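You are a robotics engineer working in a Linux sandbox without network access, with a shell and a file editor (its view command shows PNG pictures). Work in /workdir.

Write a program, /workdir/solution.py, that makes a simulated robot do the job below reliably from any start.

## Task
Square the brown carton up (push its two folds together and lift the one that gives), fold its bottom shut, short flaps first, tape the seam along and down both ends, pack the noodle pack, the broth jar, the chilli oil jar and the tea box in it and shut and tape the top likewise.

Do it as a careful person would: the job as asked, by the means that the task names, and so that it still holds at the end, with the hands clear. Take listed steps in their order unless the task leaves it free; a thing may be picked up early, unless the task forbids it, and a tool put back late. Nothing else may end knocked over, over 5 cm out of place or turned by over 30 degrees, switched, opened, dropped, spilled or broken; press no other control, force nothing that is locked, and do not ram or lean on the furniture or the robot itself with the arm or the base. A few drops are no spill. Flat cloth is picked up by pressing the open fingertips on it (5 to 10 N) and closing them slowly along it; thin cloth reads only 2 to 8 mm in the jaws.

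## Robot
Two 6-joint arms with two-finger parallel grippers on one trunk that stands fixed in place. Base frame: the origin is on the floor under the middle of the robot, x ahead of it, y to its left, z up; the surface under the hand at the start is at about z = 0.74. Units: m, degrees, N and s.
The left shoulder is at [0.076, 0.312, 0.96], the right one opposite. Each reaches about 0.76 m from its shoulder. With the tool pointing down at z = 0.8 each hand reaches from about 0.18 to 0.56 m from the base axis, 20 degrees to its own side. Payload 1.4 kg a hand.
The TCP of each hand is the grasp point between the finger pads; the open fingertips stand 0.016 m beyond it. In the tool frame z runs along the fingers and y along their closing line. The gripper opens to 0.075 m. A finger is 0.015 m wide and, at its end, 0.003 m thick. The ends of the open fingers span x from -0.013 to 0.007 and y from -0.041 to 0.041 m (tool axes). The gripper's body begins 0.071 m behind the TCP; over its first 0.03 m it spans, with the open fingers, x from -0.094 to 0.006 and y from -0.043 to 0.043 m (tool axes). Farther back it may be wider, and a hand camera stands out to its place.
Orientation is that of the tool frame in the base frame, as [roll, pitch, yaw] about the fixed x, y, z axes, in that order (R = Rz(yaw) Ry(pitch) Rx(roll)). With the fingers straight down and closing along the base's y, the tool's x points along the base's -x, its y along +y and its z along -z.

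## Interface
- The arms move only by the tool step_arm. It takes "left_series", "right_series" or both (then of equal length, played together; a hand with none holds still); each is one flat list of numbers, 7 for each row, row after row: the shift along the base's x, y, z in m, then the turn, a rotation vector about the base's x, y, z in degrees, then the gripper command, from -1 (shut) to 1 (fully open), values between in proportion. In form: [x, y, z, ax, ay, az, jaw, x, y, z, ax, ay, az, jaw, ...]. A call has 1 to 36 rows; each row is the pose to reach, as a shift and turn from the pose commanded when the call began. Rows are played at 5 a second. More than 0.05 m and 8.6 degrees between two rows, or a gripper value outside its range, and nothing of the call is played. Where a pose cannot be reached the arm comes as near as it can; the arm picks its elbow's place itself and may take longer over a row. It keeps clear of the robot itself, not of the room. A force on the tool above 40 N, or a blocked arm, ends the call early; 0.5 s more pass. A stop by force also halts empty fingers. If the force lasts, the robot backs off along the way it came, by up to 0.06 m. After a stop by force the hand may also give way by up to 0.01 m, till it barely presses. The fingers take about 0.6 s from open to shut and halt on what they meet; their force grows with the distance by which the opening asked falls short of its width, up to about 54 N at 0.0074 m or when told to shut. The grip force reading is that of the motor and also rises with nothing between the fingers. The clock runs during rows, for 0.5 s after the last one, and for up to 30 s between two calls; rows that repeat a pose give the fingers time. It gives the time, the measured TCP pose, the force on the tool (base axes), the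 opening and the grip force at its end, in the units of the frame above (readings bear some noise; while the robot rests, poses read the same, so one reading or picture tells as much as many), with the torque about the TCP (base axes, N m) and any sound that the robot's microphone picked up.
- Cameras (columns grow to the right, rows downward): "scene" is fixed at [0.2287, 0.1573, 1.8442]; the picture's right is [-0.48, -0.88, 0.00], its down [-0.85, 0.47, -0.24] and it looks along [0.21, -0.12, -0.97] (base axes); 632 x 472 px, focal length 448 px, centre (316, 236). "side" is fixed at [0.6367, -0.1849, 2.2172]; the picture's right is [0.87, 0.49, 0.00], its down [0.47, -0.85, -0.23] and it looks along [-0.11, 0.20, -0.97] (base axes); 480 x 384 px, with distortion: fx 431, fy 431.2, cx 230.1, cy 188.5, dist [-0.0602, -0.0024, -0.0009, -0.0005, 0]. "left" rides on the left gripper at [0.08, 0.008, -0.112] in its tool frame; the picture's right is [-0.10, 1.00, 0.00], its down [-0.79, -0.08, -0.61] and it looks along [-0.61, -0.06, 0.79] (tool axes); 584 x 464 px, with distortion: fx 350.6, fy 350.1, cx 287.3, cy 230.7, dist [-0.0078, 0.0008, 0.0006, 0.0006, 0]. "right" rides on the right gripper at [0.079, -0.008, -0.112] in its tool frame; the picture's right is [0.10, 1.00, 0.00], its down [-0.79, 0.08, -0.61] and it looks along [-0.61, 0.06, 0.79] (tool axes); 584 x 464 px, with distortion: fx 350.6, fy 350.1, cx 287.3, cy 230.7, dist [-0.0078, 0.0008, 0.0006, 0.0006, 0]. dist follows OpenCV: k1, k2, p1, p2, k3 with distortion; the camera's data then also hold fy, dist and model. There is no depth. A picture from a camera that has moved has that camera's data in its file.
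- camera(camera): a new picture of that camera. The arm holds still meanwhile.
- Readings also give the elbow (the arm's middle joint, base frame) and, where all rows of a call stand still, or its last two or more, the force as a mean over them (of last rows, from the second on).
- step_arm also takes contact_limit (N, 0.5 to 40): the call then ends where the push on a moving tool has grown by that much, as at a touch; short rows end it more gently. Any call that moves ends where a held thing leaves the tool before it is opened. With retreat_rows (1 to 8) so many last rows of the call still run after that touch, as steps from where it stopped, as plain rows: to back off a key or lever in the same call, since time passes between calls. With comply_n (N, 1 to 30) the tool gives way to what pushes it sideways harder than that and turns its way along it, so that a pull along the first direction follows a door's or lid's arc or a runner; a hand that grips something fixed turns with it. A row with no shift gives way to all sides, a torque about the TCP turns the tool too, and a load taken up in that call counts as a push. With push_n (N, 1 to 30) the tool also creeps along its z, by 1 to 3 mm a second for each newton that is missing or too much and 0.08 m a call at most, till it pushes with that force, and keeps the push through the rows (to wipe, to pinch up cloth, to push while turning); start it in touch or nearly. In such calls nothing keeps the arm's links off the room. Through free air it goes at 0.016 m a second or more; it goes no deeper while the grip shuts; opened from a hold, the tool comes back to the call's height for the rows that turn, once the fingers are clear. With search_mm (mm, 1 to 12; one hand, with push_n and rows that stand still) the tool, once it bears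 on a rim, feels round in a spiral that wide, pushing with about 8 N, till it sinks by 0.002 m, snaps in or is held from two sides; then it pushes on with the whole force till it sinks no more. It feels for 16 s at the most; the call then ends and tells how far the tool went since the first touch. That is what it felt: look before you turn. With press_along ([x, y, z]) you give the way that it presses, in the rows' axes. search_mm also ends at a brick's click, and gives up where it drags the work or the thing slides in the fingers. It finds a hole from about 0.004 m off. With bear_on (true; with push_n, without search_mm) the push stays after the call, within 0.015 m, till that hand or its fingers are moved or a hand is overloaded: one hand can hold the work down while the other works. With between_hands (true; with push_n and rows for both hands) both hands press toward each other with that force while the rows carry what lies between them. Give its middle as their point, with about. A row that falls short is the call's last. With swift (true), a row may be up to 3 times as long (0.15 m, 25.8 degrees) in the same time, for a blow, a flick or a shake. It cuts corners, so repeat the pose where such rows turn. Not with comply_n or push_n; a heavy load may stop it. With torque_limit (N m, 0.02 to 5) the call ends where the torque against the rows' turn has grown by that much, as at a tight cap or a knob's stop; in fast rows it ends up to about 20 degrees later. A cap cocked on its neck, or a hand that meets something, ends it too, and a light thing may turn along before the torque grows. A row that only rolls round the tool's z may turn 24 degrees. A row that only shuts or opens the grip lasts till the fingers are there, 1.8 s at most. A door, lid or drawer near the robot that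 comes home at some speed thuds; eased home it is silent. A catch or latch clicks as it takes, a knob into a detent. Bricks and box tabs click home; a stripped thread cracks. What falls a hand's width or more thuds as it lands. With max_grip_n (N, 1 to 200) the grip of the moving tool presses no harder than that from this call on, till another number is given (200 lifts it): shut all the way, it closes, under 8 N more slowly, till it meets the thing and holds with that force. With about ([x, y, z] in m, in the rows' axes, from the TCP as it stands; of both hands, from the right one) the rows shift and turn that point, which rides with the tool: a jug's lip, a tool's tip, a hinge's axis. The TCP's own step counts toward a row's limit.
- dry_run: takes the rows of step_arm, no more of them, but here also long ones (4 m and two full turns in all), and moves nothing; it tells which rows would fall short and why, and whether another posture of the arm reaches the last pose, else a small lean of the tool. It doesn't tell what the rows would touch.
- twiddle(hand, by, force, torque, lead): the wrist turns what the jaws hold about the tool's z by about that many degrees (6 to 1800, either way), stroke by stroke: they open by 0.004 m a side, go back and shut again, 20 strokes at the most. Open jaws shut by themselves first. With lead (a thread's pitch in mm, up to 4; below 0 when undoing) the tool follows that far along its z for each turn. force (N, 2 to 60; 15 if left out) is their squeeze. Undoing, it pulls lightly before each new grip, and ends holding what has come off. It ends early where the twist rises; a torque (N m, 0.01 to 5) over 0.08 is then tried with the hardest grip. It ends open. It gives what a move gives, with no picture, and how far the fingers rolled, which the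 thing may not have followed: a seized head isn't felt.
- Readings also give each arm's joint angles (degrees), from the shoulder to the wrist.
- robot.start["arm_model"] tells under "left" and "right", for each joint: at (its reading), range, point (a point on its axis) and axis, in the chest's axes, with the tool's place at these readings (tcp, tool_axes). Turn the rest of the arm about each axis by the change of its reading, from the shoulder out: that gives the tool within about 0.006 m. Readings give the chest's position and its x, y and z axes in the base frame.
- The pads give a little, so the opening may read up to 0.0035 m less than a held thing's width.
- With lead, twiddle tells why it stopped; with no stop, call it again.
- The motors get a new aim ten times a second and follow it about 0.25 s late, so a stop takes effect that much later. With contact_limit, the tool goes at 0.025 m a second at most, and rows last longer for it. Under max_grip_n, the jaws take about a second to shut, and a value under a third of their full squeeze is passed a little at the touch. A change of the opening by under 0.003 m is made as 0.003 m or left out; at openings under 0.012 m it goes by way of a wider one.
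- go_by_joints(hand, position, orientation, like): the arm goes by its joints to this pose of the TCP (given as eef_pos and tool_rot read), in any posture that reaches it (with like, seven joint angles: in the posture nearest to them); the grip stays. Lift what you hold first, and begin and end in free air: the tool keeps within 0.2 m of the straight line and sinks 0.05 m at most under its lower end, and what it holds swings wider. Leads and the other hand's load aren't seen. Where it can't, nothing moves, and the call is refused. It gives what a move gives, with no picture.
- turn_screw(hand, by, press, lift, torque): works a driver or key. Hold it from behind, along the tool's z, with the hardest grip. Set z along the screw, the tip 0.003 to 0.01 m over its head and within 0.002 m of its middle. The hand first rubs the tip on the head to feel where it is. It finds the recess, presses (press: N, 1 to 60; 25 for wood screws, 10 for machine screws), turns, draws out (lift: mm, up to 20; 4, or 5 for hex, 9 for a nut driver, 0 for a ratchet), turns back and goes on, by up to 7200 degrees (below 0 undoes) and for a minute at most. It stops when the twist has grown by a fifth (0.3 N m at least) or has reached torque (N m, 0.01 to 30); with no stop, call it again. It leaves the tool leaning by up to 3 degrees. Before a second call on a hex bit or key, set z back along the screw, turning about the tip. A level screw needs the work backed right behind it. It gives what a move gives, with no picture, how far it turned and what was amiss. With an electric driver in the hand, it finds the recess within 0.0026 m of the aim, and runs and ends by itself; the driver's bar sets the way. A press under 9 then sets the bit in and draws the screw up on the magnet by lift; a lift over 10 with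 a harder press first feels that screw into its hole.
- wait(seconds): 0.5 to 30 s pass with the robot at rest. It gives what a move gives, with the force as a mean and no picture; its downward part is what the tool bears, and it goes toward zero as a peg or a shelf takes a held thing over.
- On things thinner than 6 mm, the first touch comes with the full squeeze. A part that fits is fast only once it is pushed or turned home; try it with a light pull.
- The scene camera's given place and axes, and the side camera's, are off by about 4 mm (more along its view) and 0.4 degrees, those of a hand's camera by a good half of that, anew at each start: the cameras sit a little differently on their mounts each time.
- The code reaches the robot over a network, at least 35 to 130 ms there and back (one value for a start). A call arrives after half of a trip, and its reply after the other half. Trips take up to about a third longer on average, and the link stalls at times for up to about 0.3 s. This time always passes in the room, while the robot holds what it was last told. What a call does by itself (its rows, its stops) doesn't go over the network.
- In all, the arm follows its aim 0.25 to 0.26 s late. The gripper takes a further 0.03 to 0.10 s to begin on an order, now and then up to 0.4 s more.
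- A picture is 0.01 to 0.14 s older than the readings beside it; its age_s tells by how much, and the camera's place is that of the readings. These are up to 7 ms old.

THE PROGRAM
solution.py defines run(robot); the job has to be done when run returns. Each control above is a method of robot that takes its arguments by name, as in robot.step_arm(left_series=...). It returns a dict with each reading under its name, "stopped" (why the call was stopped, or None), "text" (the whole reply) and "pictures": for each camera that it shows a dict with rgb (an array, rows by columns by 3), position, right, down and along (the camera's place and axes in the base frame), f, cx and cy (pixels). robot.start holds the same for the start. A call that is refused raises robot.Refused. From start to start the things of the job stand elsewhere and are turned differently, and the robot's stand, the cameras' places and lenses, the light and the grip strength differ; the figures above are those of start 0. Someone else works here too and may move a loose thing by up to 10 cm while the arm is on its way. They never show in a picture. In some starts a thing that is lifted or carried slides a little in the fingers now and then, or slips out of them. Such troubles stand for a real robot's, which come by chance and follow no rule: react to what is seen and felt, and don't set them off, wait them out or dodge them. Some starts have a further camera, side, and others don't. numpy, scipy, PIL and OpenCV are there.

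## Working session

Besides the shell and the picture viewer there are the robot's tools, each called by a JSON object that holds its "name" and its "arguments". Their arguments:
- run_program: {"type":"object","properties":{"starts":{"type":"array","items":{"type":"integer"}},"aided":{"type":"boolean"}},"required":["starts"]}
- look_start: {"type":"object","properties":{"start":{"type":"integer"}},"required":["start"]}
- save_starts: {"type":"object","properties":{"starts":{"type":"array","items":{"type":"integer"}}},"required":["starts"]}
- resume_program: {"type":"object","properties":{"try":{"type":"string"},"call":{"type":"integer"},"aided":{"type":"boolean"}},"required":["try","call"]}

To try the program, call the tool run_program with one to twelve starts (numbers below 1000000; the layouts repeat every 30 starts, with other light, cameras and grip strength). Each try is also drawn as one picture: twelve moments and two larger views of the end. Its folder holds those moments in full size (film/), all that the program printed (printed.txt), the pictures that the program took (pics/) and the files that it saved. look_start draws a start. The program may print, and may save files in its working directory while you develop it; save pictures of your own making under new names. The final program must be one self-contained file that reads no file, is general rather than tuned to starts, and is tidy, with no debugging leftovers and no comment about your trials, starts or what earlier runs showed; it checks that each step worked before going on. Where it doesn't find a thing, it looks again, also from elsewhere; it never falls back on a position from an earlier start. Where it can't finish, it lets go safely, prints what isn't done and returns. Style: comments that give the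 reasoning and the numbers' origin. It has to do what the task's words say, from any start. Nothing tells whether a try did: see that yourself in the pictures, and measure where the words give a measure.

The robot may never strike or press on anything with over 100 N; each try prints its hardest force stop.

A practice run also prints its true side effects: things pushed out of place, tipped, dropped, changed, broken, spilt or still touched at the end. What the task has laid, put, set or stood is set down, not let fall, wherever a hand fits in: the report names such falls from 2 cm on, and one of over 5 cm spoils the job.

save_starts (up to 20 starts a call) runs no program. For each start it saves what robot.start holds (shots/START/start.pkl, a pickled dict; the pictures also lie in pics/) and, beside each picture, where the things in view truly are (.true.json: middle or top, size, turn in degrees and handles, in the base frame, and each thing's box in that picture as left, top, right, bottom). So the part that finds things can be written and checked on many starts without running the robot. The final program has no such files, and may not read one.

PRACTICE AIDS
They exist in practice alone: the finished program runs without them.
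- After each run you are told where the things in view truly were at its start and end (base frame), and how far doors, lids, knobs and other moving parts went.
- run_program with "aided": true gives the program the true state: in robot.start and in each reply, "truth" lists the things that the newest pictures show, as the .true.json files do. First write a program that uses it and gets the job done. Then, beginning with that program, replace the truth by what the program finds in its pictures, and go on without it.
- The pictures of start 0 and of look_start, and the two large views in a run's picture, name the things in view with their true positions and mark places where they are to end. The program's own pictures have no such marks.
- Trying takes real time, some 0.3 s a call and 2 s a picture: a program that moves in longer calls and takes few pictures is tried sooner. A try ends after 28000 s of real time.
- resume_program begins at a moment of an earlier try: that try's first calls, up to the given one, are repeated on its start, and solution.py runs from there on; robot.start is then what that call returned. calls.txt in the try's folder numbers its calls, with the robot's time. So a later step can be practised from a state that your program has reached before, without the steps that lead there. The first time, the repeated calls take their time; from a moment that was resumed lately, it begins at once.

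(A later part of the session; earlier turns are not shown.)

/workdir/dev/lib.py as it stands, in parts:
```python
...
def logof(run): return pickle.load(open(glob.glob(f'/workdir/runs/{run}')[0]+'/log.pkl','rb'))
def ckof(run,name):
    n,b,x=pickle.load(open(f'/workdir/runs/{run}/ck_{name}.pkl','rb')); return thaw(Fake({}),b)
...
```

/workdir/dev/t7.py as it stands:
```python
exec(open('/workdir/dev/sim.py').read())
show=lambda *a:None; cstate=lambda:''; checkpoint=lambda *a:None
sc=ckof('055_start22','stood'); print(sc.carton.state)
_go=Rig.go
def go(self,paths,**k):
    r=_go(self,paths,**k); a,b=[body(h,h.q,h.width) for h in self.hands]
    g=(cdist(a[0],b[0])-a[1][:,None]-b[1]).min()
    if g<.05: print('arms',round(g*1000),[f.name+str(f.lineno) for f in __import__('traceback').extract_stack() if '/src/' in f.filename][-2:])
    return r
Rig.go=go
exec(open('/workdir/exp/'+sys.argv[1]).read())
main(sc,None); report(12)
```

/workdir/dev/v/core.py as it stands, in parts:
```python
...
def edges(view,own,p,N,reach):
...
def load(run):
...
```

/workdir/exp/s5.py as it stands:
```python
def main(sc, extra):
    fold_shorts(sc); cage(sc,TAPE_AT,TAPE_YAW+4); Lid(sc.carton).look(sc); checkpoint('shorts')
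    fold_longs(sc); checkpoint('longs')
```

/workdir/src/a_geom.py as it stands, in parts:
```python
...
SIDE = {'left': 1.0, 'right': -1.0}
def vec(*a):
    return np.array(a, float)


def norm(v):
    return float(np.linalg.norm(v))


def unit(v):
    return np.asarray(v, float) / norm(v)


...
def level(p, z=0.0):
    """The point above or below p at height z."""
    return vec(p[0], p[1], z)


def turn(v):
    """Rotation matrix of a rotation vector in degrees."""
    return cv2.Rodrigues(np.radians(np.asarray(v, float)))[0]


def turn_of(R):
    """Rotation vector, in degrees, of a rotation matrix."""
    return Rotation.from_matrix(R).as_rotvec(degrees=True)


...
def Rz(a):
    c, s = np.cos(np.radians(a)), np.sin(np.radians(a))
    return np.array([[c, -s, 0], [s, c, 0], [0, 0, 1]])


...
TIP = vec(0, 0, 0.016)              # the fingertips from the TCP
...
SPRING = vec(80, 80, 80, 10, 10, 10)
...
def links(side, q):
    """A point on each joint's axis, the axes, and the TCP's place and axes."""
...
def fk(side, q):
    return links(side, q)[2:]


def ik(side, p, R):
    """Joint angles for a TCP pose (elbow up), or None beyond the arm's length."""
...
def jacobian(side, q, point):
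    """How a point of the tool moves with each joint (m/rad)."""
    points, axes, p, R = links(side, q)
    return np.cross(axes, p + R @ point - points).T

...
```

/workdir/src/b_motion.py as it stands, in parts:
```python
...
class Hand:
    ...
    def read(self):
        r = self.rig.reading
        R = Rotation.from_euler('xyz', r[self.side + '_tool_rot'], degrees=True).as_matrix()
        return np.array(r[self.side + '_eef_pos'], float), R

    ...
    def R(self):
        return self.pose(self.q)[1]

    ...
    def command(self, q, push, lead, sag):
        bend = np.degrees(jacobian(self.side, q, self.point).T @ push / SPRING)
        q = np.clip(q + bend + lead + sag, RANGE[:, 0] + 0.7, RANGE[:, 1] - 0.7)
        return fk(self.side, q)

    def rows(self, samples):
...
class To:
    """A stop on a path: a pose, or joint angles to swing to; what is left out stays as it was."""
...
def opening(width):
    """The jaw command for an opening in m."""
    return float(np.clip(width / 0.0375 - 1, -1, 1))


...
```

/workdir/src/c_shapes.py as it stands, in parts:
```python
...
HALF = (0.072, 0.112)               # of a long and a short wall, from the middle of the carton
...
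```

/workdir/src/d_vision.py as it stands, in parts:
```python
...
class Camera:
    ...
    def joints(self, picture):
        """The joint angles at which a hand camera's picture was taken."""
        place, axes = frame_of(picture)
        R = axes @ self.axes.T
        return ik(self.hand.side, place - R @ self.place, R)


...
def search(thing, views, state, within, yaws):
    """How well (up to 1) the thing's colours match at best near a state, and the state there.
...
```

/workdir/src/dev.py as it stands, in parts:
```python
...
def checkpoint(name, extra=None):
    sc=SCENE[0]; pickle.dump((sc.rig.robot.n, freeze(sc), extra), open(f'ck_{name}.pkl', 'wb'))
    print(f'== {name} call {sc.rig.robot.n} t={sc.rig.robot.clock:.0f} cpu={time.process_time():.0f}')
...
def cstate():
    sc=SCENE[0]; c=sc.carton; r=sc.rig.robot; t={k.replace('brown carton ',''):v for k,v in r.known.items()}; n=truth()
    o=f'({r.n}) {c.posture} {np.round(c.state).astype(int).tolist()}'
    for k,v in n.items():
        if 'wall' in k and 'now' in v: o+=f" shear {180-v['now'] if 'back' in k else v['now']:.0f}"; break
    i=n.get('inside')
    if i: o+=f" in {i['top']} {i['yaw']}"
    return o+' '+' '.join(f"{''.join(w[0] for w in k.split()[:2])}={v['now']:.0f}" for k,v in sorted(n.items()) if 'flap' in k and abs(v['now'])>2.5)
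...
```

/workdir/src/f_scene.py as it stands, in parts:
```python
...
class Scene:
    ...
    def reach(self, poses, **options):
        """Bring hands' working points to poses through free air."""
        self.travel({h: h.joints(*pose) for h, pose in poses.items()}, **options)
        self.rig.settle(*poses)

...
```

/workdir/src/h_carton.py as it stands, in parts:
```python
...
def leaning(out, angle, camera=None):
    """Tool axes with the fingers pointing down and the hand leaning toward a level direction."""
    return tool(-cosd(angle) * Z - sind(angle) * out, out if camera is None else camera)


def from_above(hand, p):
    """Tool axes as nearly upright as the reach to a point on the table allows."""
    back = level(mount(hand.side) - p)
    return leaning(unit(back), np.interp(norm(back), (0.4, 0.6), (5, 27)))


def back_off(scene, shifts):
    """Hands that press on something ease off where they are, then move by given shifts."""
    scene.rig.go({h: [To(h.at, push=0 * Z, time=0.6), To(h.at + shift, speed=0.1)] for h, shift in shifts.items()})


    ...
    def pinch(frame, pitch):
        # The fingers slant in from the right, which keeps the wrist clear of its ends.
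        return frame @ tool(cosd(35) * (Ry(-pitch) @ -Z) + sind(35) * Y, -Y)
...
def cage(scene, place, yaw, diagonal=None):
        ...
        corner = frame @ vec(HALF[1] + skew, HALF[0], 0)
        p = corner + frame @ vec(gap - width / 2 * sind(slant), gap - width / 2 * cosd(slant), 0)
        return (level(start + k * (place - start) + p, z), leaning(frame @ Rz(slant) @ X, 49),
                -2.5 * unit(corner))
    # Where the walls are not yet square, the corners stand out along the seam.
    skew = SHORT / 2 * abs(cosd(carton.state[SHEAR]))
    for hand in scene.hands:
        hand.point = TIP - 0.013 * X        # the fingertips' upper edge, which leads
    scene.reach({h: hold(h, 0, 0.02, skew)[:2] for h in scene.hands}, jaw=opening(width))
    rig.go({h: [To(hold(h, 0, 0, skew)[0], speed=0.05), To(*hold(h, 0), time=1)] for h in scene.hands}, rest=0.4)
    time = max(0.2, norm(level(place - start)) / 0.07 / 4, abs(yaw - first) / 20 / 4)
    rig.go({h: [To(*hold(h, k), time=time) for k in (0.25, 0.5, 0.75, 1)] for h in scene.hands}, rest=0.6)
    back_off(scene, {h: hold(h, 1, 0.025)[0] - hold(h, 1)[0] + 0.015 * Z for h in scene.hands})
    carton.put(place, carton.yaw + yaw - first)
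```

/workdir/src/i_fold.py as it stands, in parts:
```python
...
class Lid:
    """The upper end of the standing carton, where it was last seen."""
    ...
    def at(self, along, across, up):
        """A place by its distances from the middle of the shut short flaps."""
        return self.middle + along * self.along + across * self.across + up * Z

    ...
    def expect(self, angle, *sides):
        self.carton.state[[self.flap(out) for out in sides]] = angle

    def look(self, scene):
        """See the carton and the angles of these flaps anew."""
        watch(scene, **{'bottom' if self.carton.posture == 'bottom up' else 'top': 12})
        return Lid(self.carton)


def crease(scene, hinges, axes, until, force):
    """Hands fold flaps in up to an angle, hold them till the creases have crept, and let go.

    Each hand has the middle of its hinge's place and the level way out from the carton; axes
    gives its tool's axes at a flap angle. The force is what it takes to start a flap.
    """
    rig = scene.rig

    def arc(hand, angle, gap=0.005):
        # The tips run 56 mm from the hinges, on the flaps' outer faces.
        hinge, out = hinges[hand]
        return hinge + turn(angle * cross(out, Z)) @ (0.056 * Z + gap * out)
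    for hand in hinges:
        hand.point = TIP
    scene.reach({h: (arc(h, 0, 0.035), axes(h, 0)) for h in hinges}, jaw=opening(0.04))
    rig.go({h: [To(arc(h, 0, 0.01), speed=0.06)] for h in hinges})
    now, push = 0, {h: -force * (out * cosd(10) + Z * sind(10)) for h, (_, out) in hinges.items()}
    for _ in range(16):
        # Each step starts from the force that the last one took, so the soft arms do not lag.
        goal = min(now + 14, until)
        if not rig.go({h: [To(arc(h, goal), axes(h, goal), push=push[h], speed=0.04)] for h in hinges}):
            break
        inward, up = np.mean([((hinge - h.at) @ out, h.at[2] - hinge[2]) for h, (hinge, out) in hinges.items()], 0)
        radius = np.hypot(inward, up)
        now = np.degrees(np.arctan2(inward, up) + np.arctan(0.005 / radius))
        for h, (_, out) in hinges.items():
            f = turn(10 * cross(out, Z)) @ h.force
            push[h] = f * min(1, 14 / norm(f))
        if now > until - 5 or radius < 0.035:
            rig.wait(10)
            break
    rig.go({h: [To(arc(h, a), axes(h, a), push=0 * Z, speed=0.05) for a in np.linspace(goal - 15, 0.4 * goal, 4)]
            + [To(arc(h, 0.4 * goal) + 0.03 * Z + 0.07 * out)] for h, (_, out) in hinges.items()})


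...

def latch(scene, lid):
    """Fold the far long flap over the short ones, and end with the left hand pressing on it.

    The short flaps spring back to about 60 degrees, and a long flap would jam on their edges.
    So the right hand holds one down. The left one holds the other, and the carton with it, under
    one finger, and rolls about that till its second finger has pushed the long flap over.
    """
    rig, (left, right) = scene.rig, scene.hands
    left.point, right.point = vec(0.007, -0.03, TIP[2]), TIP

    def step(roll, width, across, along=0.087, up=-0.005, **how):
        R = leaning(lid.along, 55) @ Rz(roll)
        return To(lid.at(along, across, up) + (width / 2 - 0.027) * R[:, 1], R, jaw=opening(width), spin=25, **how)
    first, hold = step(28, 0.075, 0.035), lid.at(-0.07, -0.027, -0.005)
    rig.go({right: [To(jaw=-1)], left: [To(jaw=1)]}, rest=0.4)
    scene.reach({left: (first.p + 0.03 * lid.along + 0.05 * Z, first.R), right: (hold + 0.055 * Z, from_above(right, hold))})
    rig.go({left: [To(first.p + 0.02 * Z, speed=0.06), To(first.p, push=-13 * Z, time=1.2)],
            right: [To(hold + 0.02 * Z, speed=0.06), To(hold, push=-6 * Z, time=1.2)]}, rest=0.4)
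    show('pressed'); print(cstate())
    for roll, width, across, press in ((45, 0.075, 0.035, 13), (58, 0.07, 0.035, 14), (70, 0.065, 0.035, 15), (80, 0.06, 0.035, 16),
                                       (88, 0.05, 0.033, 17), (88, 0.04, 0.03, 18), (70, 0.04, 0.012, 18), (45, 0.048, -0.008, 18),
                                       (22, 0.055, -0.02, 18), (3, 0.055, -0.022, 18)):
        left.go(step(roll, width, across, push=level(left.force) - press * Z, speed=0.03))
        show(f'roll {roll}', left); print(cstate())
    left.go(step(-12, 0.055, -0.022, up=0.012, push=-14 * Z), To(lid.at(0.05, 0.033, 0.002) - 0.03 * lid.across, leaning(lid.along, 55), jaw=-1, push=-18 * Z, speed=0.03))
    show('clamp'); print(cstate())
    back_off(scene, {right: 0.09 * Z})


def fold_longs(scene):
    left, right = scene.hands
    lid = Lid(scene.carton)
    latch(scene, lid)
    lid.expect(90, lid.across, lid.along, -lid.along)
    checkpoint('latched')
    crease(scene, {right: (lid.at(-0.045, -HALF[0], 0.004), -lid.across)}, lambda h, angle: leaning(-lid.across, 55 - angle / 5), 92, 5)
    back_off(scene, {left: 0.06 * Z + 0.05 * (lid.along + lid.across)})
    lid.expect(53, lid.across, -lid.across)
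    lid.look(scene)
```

```bash
cd /workdir; head -24 runs/058_start22/printed.txt | cut -c1-200; ls runs/058_start22 runs/058_start22/film | head -80 | tr '\n' ' '; python3 - <<'E'
import pickle
for n,name,k,e in pickle.load(open('/workdir/runs/058_start22/log.pkl','rb')):
    if name=='step_arm' and 221<n<231: print(n,e['left_width'],e['left_grasp_force'],e['left_contact_force'],e['left_ft_torque'],e['left_joint angles'])
E
```

```text
(193) bottom up [354, -1, -96, 99, -1, 0, 2, 1, 0, 0, 0, 0] shear 98 in [0.352, -0.009, 0.896] -96.0  sup 0.92 n411 d[0.7 0.7 0.2 0.3]
(208) bottom up [358, -7, -96, 90, 0, 66, 1, 75, 0, 0, 0, 0] shear 92 in [0.356, -0.005, 0.896] -96.0 lb=68 rb=61 sup 0.90 n385 d[0.8 0.8 0.2 0. ]
(217) bottom up [488, -37, -39, 90, 0, 67, 2, 75, 0, 0, 0, 0] shear 87 in [0.482, -0.031, 0.896] -38.0 lb=68 rb=61 sup 0.71 n328 d[0.8 0.8 0.2 0. ]
== shorts call 217 t=427 cpu=2
(223) pressed |l [0.448 0.056 0.893] e[-1  6 -3] F[  1.1  -1.7 -13.9] |r [ 0.522 -0.104  0.891] e[-3 -3 -1] F[ 2.1  1.2 -6.6]
(223) bottom up [488, -37, -39, 90, 0, 67, 2, 75, 0, 0, 0, 0] shear 87 in [0.491, -0.035, 0.896] -38.0 lb=122 rb=100
(224) roll 45 |l [0.449 0.051 0.896] e[ 0  4 -2] F[  2.6  -4.  -13.9]
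(224) bottom up [488, -37, -39, 90, 0, 67, 2, 75, 0, 0, 0, 0] shear 87 in [0.491, -0.035, 0.896] -38.0 bb=4 lb=119 rb=100
(225) roll 58 |l [0.448 0.047 0.897] e[1 1 0] F[  4.3  -6.2 -14.4]
(225) bottom up [488, -37, -39, 90, 0, 67, 2, 75, 0, 0, 0, 0] shear 87 in [0.489, -0.037, 0.896] -38.0 bb=17 ft=3 lb=113 rb=100
(226) roll 70 |l [0.444 0.04  0.896] e[-1 -4 -1] F[  3.2  -6.5 -14.1]
(226) bottom up [488, -37, -39, 90, 0, 67, 2, 75, 0, 0, 0, 0] shear 87 in [0.485, -0.042, 0.896] -38.0 bb=28 ft=7 lb=116 rb=100
(227) roll 80 |l [0.44  0.038 0.892] e[-3 -6 -3] F[  2.6  -7.  -15. ]
(227) bottom up [488, -37, -39, 90, 0, 67, 2, 75, 0, 0, 0, 0] shear 88 in [0.483, -0.044, 0.896] -37.0 bb=40 ft=8 lb=114 rb=100
  (228) STOP stopped in row 3 (left hand): the arm was blocked (hand on something outside); the commanded pose is now the measured one
(228) roll 88 |l [0.44  0.032 0.894] e[0 0 0] F[0. 0. 0.]
(228) bottom up [488, -37, -39, 90, 0, 67, 2, 75, 0, 0, 0, 0] shear 88 in [0.476, -0.047, 0.896] -34.0 bb=48 ft=7 lb=104 rb=101
  (229) STOP stopped in row 7 (left hand): the held thing left the tool; the commanded pose is now the measured one
(229) roll 88 |l [0.439 0.038 0.888] e[0 0 0] F[0. 0. 0.]
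(229) bottom up [488, -37, -39, 90, 0, 67, 2, 75, 0, 0, 0, 0] shear 90 in [0.478, -0.045, 0.896] -35.0 bb=58 ft=3 lb=105 rb=101
  (230) STOP stopped in row 7 (left hand): the arm was blocked (hand on something outside); the commanded pose is now the measured one
(230) roll 70 |l [0.435 0.035 0.889] e[0 0 0] F[0. 0. 0.]
(230) bottom up [488, -37, -39, 90, 0, 67, 2, 75, 0, 0, 0, 0] shear 88 in [0.476, -0.046, 0.896] -34.0 bb=44 ft=4 lb=106 rb=100
  (231) STOP stopped in row 7 (left hand): the arm was blocked (hand on something outside); the commanded pose is now the measured one
runs/058_start22: c0192_scene.jpg c0193_side.jpg c0207_side.jpg c0208_scene.jpg c0216_side.jpg c0217_scene.jpg c0259_scene.jpg c0260_side.jpg c0262_scene.jpg c0263_side.jpg c0265_right.jpg c0266_scene.jpg c0268_right.jpg c0269_scene.jpg c0271_left.jpg c0272_scene.jpg c0274_left.jpg c0275_scene.jpg calls.txt ck_latched.pkl ck_shorts.pkl film film.png log.pkl pics printed.txt solution.py  runs/058_start22/film: 00_361s.png 01_379s.png 02_409s.png 03_428s.png 04_451s.png 05_477s.png 06_505s.png 07_510s.png 08_515s.png 09_519s.png 10_526s.png 11_526s.png 222 0.0747 0.0 [-2.0, 0.9, -3.6] [0.04, -0.15, 0.02] [28.4, 3.4, 0.0, 120.1, 5.2, 81.5, -36.0]
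223 0.0741 0.1 [-2.4, 2.2, 17.8] [-0.28, 0.47, -0.11] [29.3, 14.2, 0.0, 120.2, -5.1, 83.5, -35.1]
224 0.0742 0.1 [1.8, 1.2, 12.5] [-0.32, 0.48, 0.07] [32.1, 13.7, 0.0, 121.1, -6.7, 85.4, -48.9]
225 0.0679 2.4 [2.8, 2.2, 8.8] [-0.32, 0.15, 0.11] [34.6, 13.4, 0.0, 123.1, -9.4, 87.1, -60.6]
226 0.0648 0.1 [2.9, 3.7, 9.9] [-0.25, 0.41, 0.23] [36.7, 13.4, 0.0, 124.6, -10.9, 87.3, -70.2]
227 0.0587 0.1 [4.1, 3.2, 10.2] [-0.16, 0.37, 0.26] [38.2, 13.3, 0.0, 127.0, -13.1, 87.6, -79.4]
228 0.0498 0.0 [-0.7, 0.3, -0.5] [-0.14, 0.13, 0.0] [39.9, 13.7, 0.0, 129.6, -18.2, 88.9, -87.2]
229 0.0391 4.2 [0.9, -0.8, 0.1] [-0.28, -0.1, 0.13] [40.2, 13.8, 0.0, 130.1, -17.6, 90.8, -87.9]
230 0.0398 1.2 [-1.3, -0.1, 1.7] [-0.08, 0.01, 0.1] [40.2, 13.8, 0.0, 126.9, -13.8, 93.0, -71.5]
```

View /workdir/runs/058_start22/film.png

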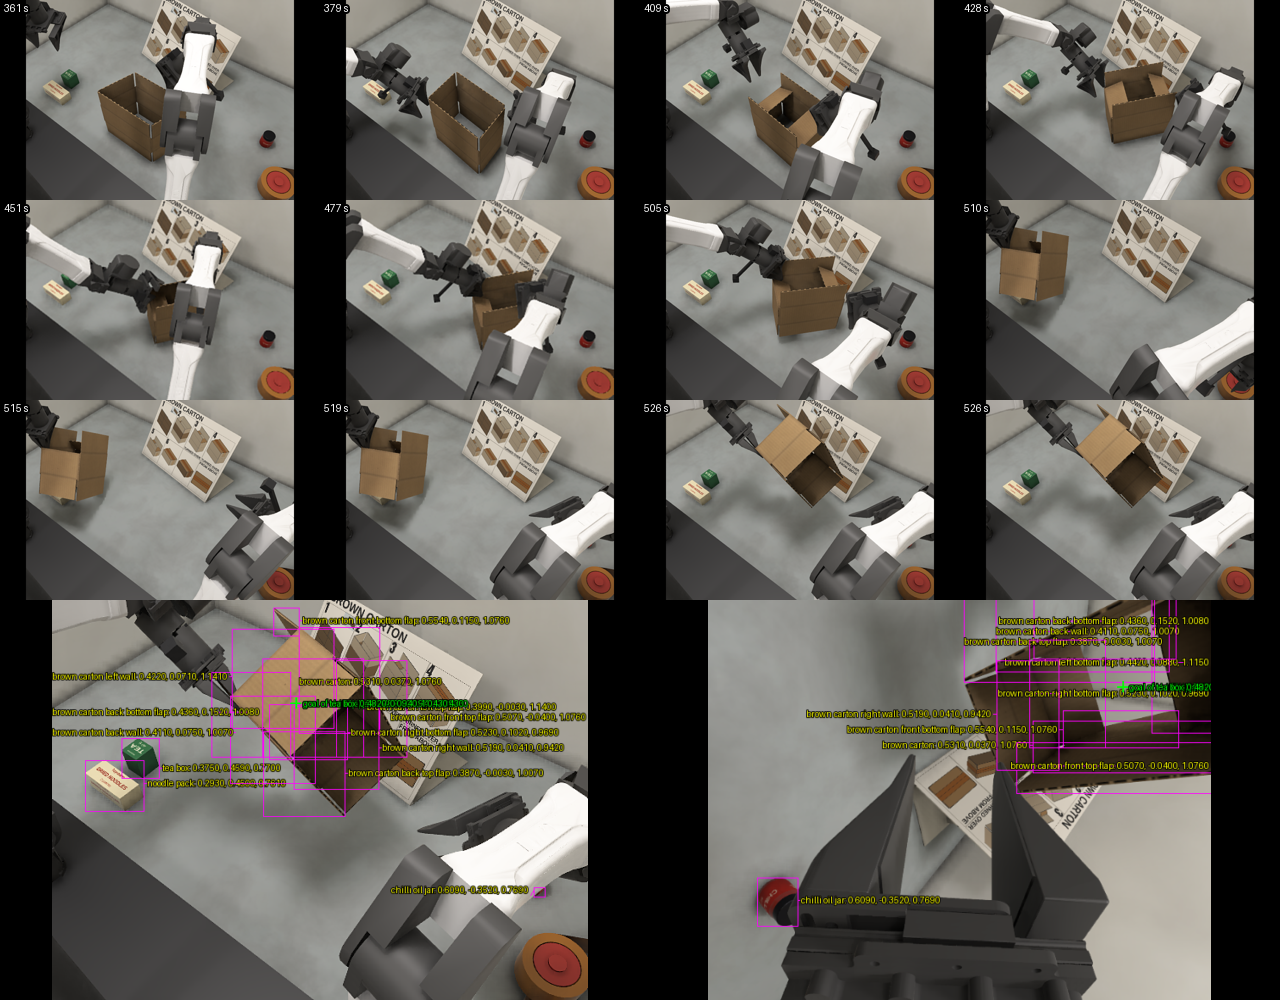

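```bash
cd /workdir
cat > dev/t8.py <<'E'
exec(open('/workdir/dev/lib.py').read())
sc=ckof('058_start22','shorts'); L,R=sc.hands; lid=Lid(sc.carton); L.point=vec(0.007,-0.03,.016)
for tau in (55,50,45):
  for roll,F in ((28,(0,0,-13)),(80,(2.6,-7,-15)),(88,(2.6,-7,-16)),(88,(2.6,-7,-17)),(88,(0,0,-15)),(70,(0,0,-18)),(88,(-3,-4,-15))):
    q=L.joints(lid.at(.087,.035,0),leaning(lid.along,tau)@Rz(roll)); a=fk('left',q); b=L.command(q,vec(*F),0,0)
    print(tau,roll,F,round(norm(a[0]-b[0])*1000),round(norm(turn_of(b[1]@a[1].T))))
E
python3 dev/t8.py; grep -l "arm was blocked" runs/*/printed.txt | head -20
```

```text
55 28 (0, 0, -13) 107 20
55 80 (2.6, -7, -15) 97 18
55 88 (2.6, -7, -16) 108 20
55 88 (2.6, -7, -17) 116 22
55 88 (0, 0, -15) 134 25
55 70 (0, 0, -18) 155 29
55 88 (-3, -4, -15) 138 26
50 28 (0, 0, -13) 99 18
50 80 (2.6, -7, -15) 89 16
50 88 (2.6, -7, -16) 99 18
50 88 (2.6, -7, -17) 107 20
50 88 (0, 0, -15) 126 24
50 70 (0, 0, -18) 145 27
50 88 (-3, -4, -15) 131 25
45 28 (0, 0, -13) 90 17
45 80 (2.6, -7, -15) 81 15
45 88 (2.6, -7, -16) 91 17
45 88 (2.6, -7, -17) 98 18
45 88 (0, 0, -15) 118 22
45 70 (0, 0, -18) 134 25
45 88 (-3, -4, -15) 123 24
runs/039_start0/printed.txt
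runs/051_start28/printed.txt
runs/058_start22/printed.txt
```

```bash
cd /workdir; cat > dev/blk.py <<'E'
exec(open('/workdir/dev/lib.py').read())
import re
def pose(e,h): return np.array(e[h+'_eef_pos']),Rotation.from_euler('xyz',e[h+'_tool_rot'],degrees=True).as_matrix()
def scan(run,ck=None,lim=.07):
    cmd={}
    if ck: sc=ckof(*ck); cmd={h.side:h.cmd for h in sc.hands}
    for n,name,k,e in logof(run):
        if name!='step_arm': continue
        for h in SIDE:
            if h+'_series' not in k: continue
            rows=np.array(k[h+'_series']).reshape(-1,7); m=pose(e,h)
            if h not in cmd: cmd[h]=m; continue
            i=int(re.search(r'row (\d+)',e['stopped'])[1])-1 if e['stopped'] else len(rows)-1
            P=[(cmd[h][0]+r[:3],turn(r[3:6])@cmd[h][1]) for r in rows]
            lag=[(round(1000*norm(p-m[0])),round(norm(turn_of(R@m[1].T)))) for p,R in P[max(0,i-2):i+1]]
            if lag[-1][0]>lim*1000 or e['stopped']: print(n,h[0],i+1,'/',len(rows),lag,(e['stopped'] or '')[:0]+('STOP' if e['stopped'] else ''))
            cmd[h]=m if e['stopped'] or 'out of reach' in e['text'] else P[-1]
if __name__=='__main__': scan('058_start22',('055_start22','stood'))
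E
python3 dev/blk.py
```

```text
223 l 12 / 12 [(112, 20), (112, 20), (112, 20)] 
224 l 5 / 5 [(97, 18), (91, 17), (91, 17)] 
225 l 4 / 4 [(90, 17), (88, 16), (88, 16)] 
226 l 4 / 4 [(83, 15), (82, 15), (82, 15)] 
227 l 4 / 4 [(90, 17), (97, 18), (97, 18)] 
228 l 3 / 3 [(107, 22), (118, 23), (118, 23)] STOP
229 l 7 / 7 [(138, 26), (164, 31), (164, 31)] STOP
230 l 7 / 7 [(123, 24), (147, 29), (147, 29)] STOP
231 l 7 / 7 [(111, 22), (135, 26), (135, 26)] STOP
232 l 7 / 7 [(106, 21), (130, 25), (130, 25)] STOP
233 l 7 / 7 [(110, 21), (135, 26), (135, 26)] STOP
234 l 14 / 14 [(130, 24), (132, 24), (132, 24)] STOP
```

```bash
cd /workdir; python3 - <<'E'
s=open('src/b_motion.py').read()
s=s.replace('''        bend = np.degrees(jacobian(self.side, q, self.point).T @ push / SPRING)
''','''        bend = np.degrees(jacobian(self.side, q, self.point).T @ push / SPRING)
        # With the tool over 20 degrees behind its command, the robot takes the arm for blocked.
        bend *= 18 / max(18, norm(bend @ links(self.side, q)[1]))
''')
open('src/b_motion.py','w').write(s)
s=open('src/i_fold.py').read()
i=s.index('def latch')
s=s[:i]+'''def latch(scene, lid):
    """Fold the far long flap over the short ones, and leave the left hand holding it there.

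    The short flaps spring back to about 60 degrees, and a long flap would jam on their edges.
    So the right hand holds one down. The left one holds the other, and the carton with it, under
    one finger, and rolls about that till its second finger has pushed the long flap over.
    """
    rig, (left, right) = scene.rig, scene.hands
    left.point, right.point = vec(0.007, -0.03, TIP[2]), TIP
    pivot, hold = lid.at(0.087, 0.028, -0.005), lid.at(-0.07, -0.027, -0.005)

    def roll(angle, width, press, across):
        R = leaning(lid.along, 52) @ Rz(angle)
        # The wrist bears the more, the more nearly along the fingers the push goes.
        push = -press * (Z + 0.3 * lid.along) - across * lid.across
        return To(pivot + (width / 2 - 0.027) * R[:, 1], R, push, opening(width), time=1.2)
    first = roll(25, 0.075, 11, 0)
    rig.go({right: [To(jaw=-1)], left: [To(jaw=1)]}, rest=0.4)
    scene.reach({left: (first.p + 0.03 * lid.along + 0.05 * Z, first.R), right: (hold + 0.055 * Z, from_above(right, hold))})
    rig.go({left: [To(first.p + 0.02 * Z, speed=0.06), first],
            right: [To(hold + 0.02 * Z, speed=0.06), To(hold, push=2 * lid.along - 6 * Z, time=1.2)]}, rest=0.4)
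    show('pressed'); print(cstate())
    for s in [roll(45, 0.075, 11, 0), roll(65, 0.068, 12, 2), roll(80, 0.058, 13, 2), roll(88, 0.044, 14, 2), roll(88, 0.032, 15, 1)]:
        left.go(s)
        show(f'roll', left); print(cstate())
    back_off(scene, {right: 0.07 * Z - 0.02 * right.R[:, 2]})
    return level(left.at - left.aim)


def fold_longs(scene):
    left, right = scene.hands
    lid = Lid(scene.carton)
    shift = latch(scene, lid)
    lid.expect(90, lid.along, -lid.along)
    lid.expect(70, lid.across)
    checkpoint('latched')
    crease(scene, {right: (lid.at(0.01, -HALF[0], 0.004) + shift, -lid.across)},
           lambda h, angle: leaning(unit(-lid.across - 0.25 * lid.along), 55 - angle / 5), 88, 5, 0)
    print(cstate())
    left.go(To(left.at, push=0 * Z, jaw=opening(0.06), time=1), To(left.at + 0.06 * lid.along + 0.015 * Z, speed=0.05),
            To(left.at + 0.08 * lid.along + 0.05 * Z))
    lid.expect(50, lid.across, -lid.across)
    lid.look(scene)


'''
s=s.replace('def crease(scene, hinges, axes, until, force):','def crease(scene, hinges, axes, until, force, width):').replace('jaw=opening(0.04))','jaw=opening(width))').replace('105, 3)','105, 3, 0.04)')
s=s.replace("        for h, (_, out) in hinges.items():\n            f =","        show(f'crease {now:.0f}',*hinges)\n        for h, (_, out) in hinges.items():\n            f =")
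open('src/i_fold.py','w').write(s)
open('exp/s6.py','w').write('''def main(sc, extra):
    fold_longs(sc); checkpoint('longs')
''')
E
OMP_NUM_THREADS=1 python3 dev/t7.py s5.py | grep -v '^$'; ./mk s6.py 058 shorts
```

```text
[362.196  21.831 -90.539  72.83   -0.803  -0.151   1.518   1.106   0.      0.      0.      0.   ]
arms 43 ['fold_shorts82', 'crease54']
arms 41 ['fold_shorts82', 'crease54']
t 103 {('travel', 61, 'l'): 8, ('travel', 61, 'r'): 2, ('cage', 184, 'l'): 10, ('cage', 184, 'r'): 12, ('back_off', 21, 'r'): 2, ('latch', 109, 'r'): 11}
resume 058_start22 217
```

{"name": "resume_program", "arguments": {"try": "runs/058_start22", "call": 217, "aided": true}}

```text
start 22: the program ran to its end; ended at 489 s after 23 calls; force stops 0; side effects: none; picture: runs/059_start22/film.png
truly, at the start (base frame, m): noodle pack middle [0.42, 0.301, 0.761], turned -169.0 degrees; brown carton inside top [0.432, 0.059, 0.813], turned 147.0 degrees; broth jar middle [0.491, -0.178, 0.773], turned -169.0 degrees; chilli oil jar middle [0.578, -0.185, 0.769], turned 158.0 degrees; tea box middle [0.46, 0.21, 0.77], turned 11.0 degrees; brown carton back bottom flap middle [0.338, 0.17, 0.751], turned to 0.0 degrees (shut 90.0, open 0.0); brown carton back wall middle [0.293, 0.102, 0.751], turned to 178.0 degrees (shut 90.0, open 0.0); brown carton front bottom flap middle [0.455, 0.094, 0.742], turned to 0.0 degrees (shut 90.0, open 0.0); brown carton back top flap middle [0.249, 0.034, 0.751], turned to 0.0 degrees (shut 90.0, open 0.0); brown carton left bottom flap middle [0.486, 0.068, 0.748], turned to 0.0 degrees (shut 90.0, open 0.0); brown carton left wall middle [0.444, 0.004, 0.748], turned to 2.0 degrees (shut 90.0, open 0.0);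 brown carton front top flap middle [0.366, -0.043, 0.742], turned to 0.0 degrees (shut 90.0, open 0.0); brown carton left top flap middle [0.401, -0.061, 0.748], turned to 0.0 degrees (shut 90.0, open 0.0); red tape gun middle [0.502, -0.317, 0.769], turned -10.0 degrees; carton leaflet middle [0.772, 0.116, 0.873], turned -101.0 degrees
truly, at the end (base frame, m): brown carton middle [0.394, -0.055, 0.856], turned -42.0 degrees; noodle pack middle [0.293, 0.45, 0.761], turned -91.0 degrees; brown carton inside top [0.442, -0.001, 0.896], turned -42.0 degrees; broth jar middle [0.297, -0.392, 0.773], turned -119.0 degrees; chilli oil jar middle [0.609, -0.352, 0.769], turned 139.0 degrees; tea box middle [0.375, 0.459, 0.77], turned 90.0 degrees; brown carton left bottom flap middle [0.384, 0.053, 0.899], turned to 88.0 degrees (shut 90.0, open 0.0); brown carton back bottom flap middle [0.474, 0.043, 0.933], turned to 30.0 degrees (shut 90.0, open 0.0); brown carton front bottom flap middle [0.395, -0.054, 0.938], turned to 1.3 degrees (shut 90.0, open 0.0); brown carton left wall middle [0.357, 0.075, 0.856], turned to 92.4 degrees (shut 90.0, open 0.0); brown carton back wall middle [0.486, 0.056, 0.856], turned to 87.6 degrees (shut 90.0, open 0.0); brown carton right bottom flap middle [0.496, -0.052, 0.904], turned to 79.9 degrees (shut 90.0, open 0.0); brown carton left top flap middle [0.357, 0.075, 0.779], turned to 0.4 degrees (shut 90.0, open 0.0); brown carton right wall middle [0.524, -0.074, 0.856], turned to 92.4 degrees (shut 90.0, open 0.0); brown carton back top flap middle [0.486, 0.056, 0.775], turned to -0.0 degrees (shut 90.0, open 0.0); brown carton front top flap middle [0.395, -0.054, 0.775], turned to 1.3 degrees (shut 90.0, open 0.0)
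truly, parts that move: brown carton back bottom flap turns from 90 (shut) to 0 (open) degrees: 0 at the start, -1 to 60.2 on the way, 30 at the end; brown carton back wall turns from 90 (shut) to 0 (open) degrees: 178 at the start, 81.4 to 178 on the way, 87.6 at the end; brown carton front bottom flap turns from 90 (shut) to 0 (open) degrees: 0 at the start, -1.1 to 10.5 on the way, 1.3 at the end; brown carton back top flap turns from 90 (shut) to 0 (open) degrees: 0 at the start, -0.9 to 1.7 on the way, -0 at the end; brown carton left bottom flap turns from 90 (shut) to 0 (open) degrees: 0 at the start, 0 to 124 on the way, 88 at the end; brown carton left wall turns from 90 (shut) to 0 (open) degrees: 2 at the start, 2 to 98.6 on the way, 92.4 at the end; brown carton front top flap turns from 90 (shut) to 0 (open) degrees: 0 at the start, -0.5 to 6.3 on the way, 1.3 at the end; brown carton left top flap turns from 90 (shut) to 0 (open) degrees: 0 at the start, 0 to 0.5 on the way, 0.4 at the end
(221) pressed |l [0.448 0.045 0.889] e[ 3  0 -7] F[-1.   0.  -6.7] |r [ 0.52  -0.103  0.887] e[-6 -1 -5] F[-0.   1.2 -5.4]
(221) bottom up [488, -37, -39, 90, 0, 67, 2, 75, 0, 0, 0, 0] shear 87 in [0.489, -0.034, 0.896] -38.0 lb=124 rb=104
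(222) roll |l [0.449 0.042 0.893] e[ 4 -1 -5] F[-0.9 -1.1 -6.9]
(222) bottom up [488, -37, -39, 90, 0, 67, 2, 75, 0, 0, 0, 0] shear 87 in [0.489, -0.034, 0.896] -38.0 bb=10 lb=121 rb=104
(223) roll |l [0.446 0.039 0.892] e[ 4  0 -5] F[-2.7 -3.3 -8. ]
(223) bottom up [488, -37, -39, 90, 0, 67, 2, 75, 0, 0, 0, 0] shear 88 in [0.485, -0.038, 0.896] -38.0 bb=30 ft=4 lb=118 rb=104
(224) roll |l [0.441 0.04  0.888] e[ 3  1 -6] F[-3.2 -3.1 -8.9]
(224) bottom up [488, -37, -39, 90, 0, 67, 2, 75, 0, 0, 0, 0] shear 91 in [0.482, -0.04, 0.896] -37.0 bb=45 ft=6 lb=115 rb=105
  (225) STOP stopped in row 7 (left hand): the arm was blocked; the commanded pose is now the measured one
(225) roll |l [0.447 0.042 0.892] e[0 0 0] F[0. 0. 0.]
(225) bottom up [488, -37, -39, 90, 0, 67, 2, 75, 0, 0, 0, 0] shear 92 in [0.481, -0.041, 0.896] -37.0 bb=50 ft=6 lb=103 rb=105
  (226) STOP stopped in row 7 (left hand): the arm was blocked; the commanded pose is now the measured one
(226) roll |l [0.447 0.041 0.892] e[0 0 0] F[0. 0. 0.] w0.0413
(226) bottom up [488, -37, -39, 90, 0, 67, 2, 75, 0, 0, 0, 0] shear 92 in [0.48, -0.041, 0.897] -38.0 bb=52 ft=5 lb=102 rb=105
== latched call 227 t=458 cpu=1
(231) crease 13 |r [ 0.445 -0.084  0.957] e[-2  1  0] F[ 4.   3.5 -1.4]
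(232) crease 24 |r [ 0.454 -0.082  0.945] e[-2 -7 -8] F[ 4.9  4.2 -1.9]
(233) crease 39 |r [ 0.462 -0.078  0.938] e[  0 -10 -10] F[ 6.3  5.8 -2.2]
(234) crease 58 |r [ 0.472 -0.069  0.929] e[  4 -10  -9] F[ 8.2  7.1 -2.8]
(235) crease 86 |r [ 0.486 -0.066  0.909] e[ 12 -15 -14] F[ 8.   8.2 -1.9]
(237) bottom up [488, -37, -39, 90, 0, 90, 70, 90, 0, 0, 0, 0] shear 92 in [0.492, -0.034, 0.903] -36.0 bb=55 lb=98 rb=86
(240) bottom up [441, -7, -42, 90, 56, 84, 32, 96, 0, 0, 0, 0] shear 92 in [0.442, -0.001, 0.896] -42.0 bb=30 lb=88 rb=80 sup 0.74 n324 d[0.9 0.5 0.1 0. ]
== longs call 240 t=488 cpu=1
slack 218r:-90
```

```bash
cd /workdir; head -30 runs/059_start22/printed.txt | cut -c1-170 | sed 's/bottom up \[[^]]*\]//'
```

```text
(221) pressed |l [0.448 0.045 0.889] e[ 3  0 -7] F[-1.   0.  -6.7] |r [ 0.52  -0.103  0.887] e[-6 -1 -5] F[-0.   1.2 -5.4]
(221)  shear 87 in [0.489, -0.034, 0.896] -38.0 lb=124 rb=104
(222) roll |l [0.449 0.042 0.893] e[ 4 -1 -5] F[-0.9 -1.1 -6.9]
(222)  shear 87 in [0.489, -0.034, 0.896] -38.0 bb=10 lb=121 rb=104
(223) roll |l [0.446 0.039 0.892] e[ 4  0 -5] F[-2.7 -3.3 -8. ]
(223)  shear 88 in [0.485, -0.038, 0.896] -38.0 bb=30 ft=4 lb=118 rb=104
(224) roll |l [0.441 0.04  0.888] e[ 3  1 -6] F[-3.2 -3.1 -8.9]
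(224)  shear 91 in [0.482, -0.04, 0.896] -37.0 bb=45 ft=6 lb=115 rb=105
  (225) STOP stopped in row 7 (left hand): the arm was blocked; the commanded pose is now the measured one
(225) roll |l [0.447 0.042 0.892] e[0 0 0] F[0. 0. 0.]
(225)  shear 92 in [0.481, -0.041, 0.896] -37.0 bb=50 ft=6 lb=103 rb=105
  (226) STOP stopped in row 7 (left hand): the arm was blocked; the commanded pose is now the measured one
(226) roll |l [0.447 0.041 0.892] e[0 0 0] F[0. 0. 0.] w0.0413
(226)  shear 92 in [0.48, -0.041, 0.897] -38.0 bb=52 ft=5 lb=102 rb=105
== latched call 227 t=458 cpu=1
(231) crease 13 |r [ 0.445 -0.084  0.957] e[-2  1  0] F[ 4.   3.5 -1.4]
(232) crease 24 |r [ 0.454 -0.082  0.945] e[-2 -7 -8] F[ 4.9  4.2 -1.9]
(233) crease 39 |r [ 0.462 -0.078  0.938] e[  0 -10 -10] F[ 6.3  5.8 -2.2]
(234) crease 58 |r [ 0.472 -0.069  0.929] e[  4 -10  -9] F[ 8.2  7.1 -2.8]
(235) crease 86 |r [ 0.486 -0.066  0.909] e[ 12 -15 -14] F[ 8.   8.2 -1.9]
(237)  shear 92 in [0.492, -0.034, 0.903] -36.0 bb=55 lb=98 rb=86
(240)  shear 92 in [0.442, -0.001, 0.896] -42.0 bb=30 lb=88 rb=80 sup 0.74 n324 d[0.9 0.5 0.1 0. ]
== longs call 240 t=488 cpu=1
slack 218r:-90
```

```bash
cd /workdir; cat > dev/blk2.py <<'E'
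exec(open('/workdir/dev/lib.py').read())
import re
def pose(e,h): return np.array(e[h+'_eef_pos']),Rotation.from_euler('xyz',e[h+'_tool_rot'],degrees=True).as_matrix()
def scan(run,ck,lo,hi,h='left'):
    sc=ckof(*ck); cmd=getattr(sc,h).cmd; m0=cmd
    for n,name,k,e in logof(run):
        if name!='step_arm' or h+'_series' not in k: continue
        rows=np.array(k[h+'_series']).reshape(-1,7); m=pose(e,h); r=rows[-1]; P=(cmd[0]+r[:3],turn(r[3:6])@cmd[1])
        if lo<=n<=hi: print(n,len(rows),'lag',round(1000*norm(P[0]-m[0])),round(norm(turn_of(P[1]@m[1].T))),np.round(ik(h,*P)-ik(h,*m),1),'cmd moved',round(1000*norm(r[:3])),round(norm(r[3:6])),'got',round(1000*norm(m[0]-m0[0])),round(norm(turn_of(m[1]@m0[1].T))),'F',e[h+'_contact_force'],'STOP'*bool(e['stopped']))
        cmd=m if e['stopped'] or 'out of reach' in e['text'] else P; m0=m
scan('058_start22',('055_start22','stood'),223,234); scan('059_start22',('058_start22','shorts'),221,226)
print([e['text'] for n,_,_,e in logof('059_start22') if n==225][0][:400])
E
python3 dev/blk2.py
```

```text
223 12 lag 112 20 [ 0.6  5.3  4.  10.7  0.8  0.1] cmd moved 157 22 got 59 2 F [-2.4, 2.2, 17.8] 
224 5 lag 91 17 [ 1.1  3.2  3.3 10.2 -0.7 -1.4] cmd moved 34 19 got 14 16 F [1.8, 1.2, 12.5] 
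225 4 lag 88 16 [ 1.4  3.3  2.7  9.9 -2.6 -0.4] cmd moved 20 14 got 12 13 F [2.8, 2.2, 8.8] 
226 4 lag 82 15 [ 1.7  3.2  3.1  7.7 -3.4 -1.3] cmd moved 19 13 got 13 11 F [2.9, 3.7, 9.9] 
227 4 lag 97 18 [ 1.9  3.5  3.2 10.2 -4.1 -0.5] cmd moved 22 10 got 10 10 F [4.1, 3.2, 10.2] 
228 3 lag 118 23 [ 1.7  3.8  3.4 14.2 -5.9  0.5] cmd moved 21 8 got 10 9 F [-0.7, 0.3, -0.5] STOP
229 7 lag 164 31 [ 0.5  4.1  5.7 21.5 -2.2  2.3] cmd moved 172 33 got 8 2 F [0.9, -0.8, 0.1] STOP
230 7 lag 147 29 [ 1.7  4.   4.3 20.  -2.7  4.8] cmd moved 146 35 got 4 17 F [-1.3, -0.1, 1.7] STOP
231 7 lag 135 26 [ 1.3  4.   3.9 18.2 -3.   4.5] cmd moved 144 38 got 11 23 F [0.6, -0.9, 0.4] STOP
232 7 lag 130 25 [ 1.2  4.   4.5 16.4 -2.1  1.8] cmd moved 140 36 got 12 24 F [-0.5, 1.5, 1.1] STOP
233 7 lag 135 26 [ 0.8  4.1  5.2 16.2 -1.8  0.3] cmd moved 147 32 got 13 19 F [0.1, 0.2, 0.8] STOP
234 14 lag 132 24 [-0.7  6.6  3.8 14.1  2.3 -2.4] cmd moved 117 28 got 28 7 F [-2.8, 2.8, 4.8] STOP
221 12 lag 71 12 [0.5 3.2 2.7 6.3 0.8 0. ] cmd moved 117 13 got 64 1 F [0.2, 1.5, 10.1] 
222 7 lag 60 12 [ 0.9  1.3  2.5  7.6 -0.3 -2.9] cmd moved 25 21 got 15 17 F [6.7, -2.7, 5.7] 
223 7 lag 73 14 [ 1.9  1.6  2.9  8.5 -2.8 -1.5] cmd moved 28 20 got 14 20 F [7.5, -0.9, 7.8] 
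224 7 lag 81 15 [ 1.9  1.9  3.3  9.  -4.1 -1.5] cmd moved 17 15 got 11 15 F [7.0, 0.1, 7.2] 
225 7 lag 101 20 [ 2.3  2.   3.6 12.7 -5.6 -2.1] cmd moved 16 8 got 4 7 F [0.3, 0.5, 0.6] STOP
226 7 lag 117 24 [ 1.8  2.3  3.9 15.9 -6.7 -1.8] cmd moved 117 22 got 1 1 F [-0.2, 0.2, -1.0] STOP
clock: 452.8
left_eef_pos: [0.4576, 0.0376, 0.9137]
left_tool_rot: [127.7, 2.9, 55.4]
left_contact_force: [0.3, 0.5, 0.6]
left_ft_torque: [-0.17, 0.1, 0.1]
left_width: 0.0447
left_grasp_force: 4.2
left_joint angles: [39.4, 14.6, 0.0, 126.4, -13.2, 92.0, -84.8]
left_elbow: [0.1269, 0.245, 1.216]
right_eef_pos: [0.5089, -0.1052, 0.9038]
right_tool_rot: [-179.2, 14.4, -154.9]
right_contact_force: [1.
```

```bash
cd /workdir; cat > dev/blk3.py <<'E'
exec(open('/workdir/dev/lib.py').read())
import os
def pose(e,h): return np.array(e[h+'_eef_pos']),Rotation.from_euler('xyz',e[h+'_tool_rot'],degrees=True).as_matrix()
out=[]
for f in sorted(glob.glob('/workdir/runs/*/log.pkl')):
    try: log=pickle.load(open(f,'rb'))
    except Exception: continue
    for h in SIDE:
        cmd=None; prev=None
        for rec in log:
            if len(rec)!=4: break
            n,name,k,e=rec
            if name!='step_arm' or h+'_series' not in k: continue
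            r=np.array(k[h+'_series']).reshape(-1,7)[-1]; m=pose(e,h)
            if cmd is None:
                # first call: usable only if it ends in free air (small force)
                if norm(e[h+'_contact_force'])<5: cmd=m; prev=m
                continue
            P=(cmd[0]+r[:3],turn(r[3:6])@cmd[1]); a,b=ik(h,*P),ik(h,*m)
            if a is not None and b is not None and 'out of reach' not in e['text']:
                d=a-b; out.append((abs(d).max(),f.split('/')[-2],n,h[0],np.round(d,1),round(1000*norm(P[0]-m[0])),round(norm(turn_of(P[1]@m[1].T))),round(norm(e[h+'_contact_force'])),round(1000*norm(m[0]-prev[0])),(e['stopped'] or '')[:0]+('BLOCK' if 'blocked' in (e['stopped'] or '') else 'stop' if e['stopped'] else '')))
            cmd=m if e['stopped'] or 'out of reach' in e['text'] else P; prev=m
out.sort(key=lambda o:-o[0])
for o in [o for o in out if o[-1]==''][:14]+[o for o in out if o[-1]=='BLOCK' and o[0]>3][-8:]: print(*o[1:])
E
python3 dev/blk3.py
```

```text
011_start0 44 r [  6.   -0.8  -1.3  -2.9 -22.3   6.1] 113 24 21 2 
011_start0 37 r [  6.1  -1.1  -0.5  -7.  -21.6   1.3] 115 25 20 2 
011_start0 37 l [  6.6   1.1  -3.7 -20.2 -21.6   1.6] 154 33 30 2 
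011_start0 44 l [  5.7   1.5  -2.8 -13.1 -20.6   7.1] 117 26 25 2 
054_start22 349 l [  5.1   0.9  -1.5  -4.8 -19.8   4.7] 94 21 23 2 
054_start22 350 l [  5.1   0.8  -1.4  -5.  -19.8   4.7] 94 21 22 0 
054_start22 350 r [  5.2  -2.2  -1.5  -5.8 -19.7   5.6] 105 22 21 10 
054_start22 349 r [  5.3  -1.1  -0.7  -6.6 -19.7   5.6] 100 22 22 3 
012_start0 26 r [  8.7   0.8   0.3   6.2 -19.2   4.4] 106 22 32 4 
054_start22 305 l [  6.5   1.    0.4   2.4 -18.7   5.5] 94 20 24 2 
054_start22 306 l [  6.4   1.    0.5   3.2 -18.6   5.5] 95 21 23 3 
037_start0 192 r [ 2.1  4.8 -0.   7.2  2.9 18.5] 66 14 8 16 
037_start0 195 r [ 1.9  3.6 -0.5  5.2  1.2 18.3] 52 14 7 12 
036_start0 191 r [ 1.2  2.9 -1.6 -3.3 -6.7 18. ] 48 20 19 45 
058_start22 230 l [ 1.7  4.   4.3 20.  -2.7  4.8] 147 29 2 4 BLOCK
058_start22 231 l [ 1.3  4.   3.9 18.2 -3.   4.5] 135 26 1 11 BLOCK
058_start22 232 l [ 1.2  4.   4.5 16.4 -2.1  1.8] 130 25 2 12 BLOCK
058_start22 233 l [ 0.8  4.1  5.2 16.2 -1.8  0.3] 135 26 1 13 BLOCK
059_start22 226 l [ 1.8  2.3  3.9 15.9 -6.7 -1.8] 117 24 1 1 BLOCK
058_start22 234 l [-0.7  6.6  3.8 14.1  2.3 -2.4] 132 24 6 28 BLOCK
058_start22 228 l [ 1.   3.2  3.6 13.9 -6.   0.3] 114 22 1 10 BLOCK
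```

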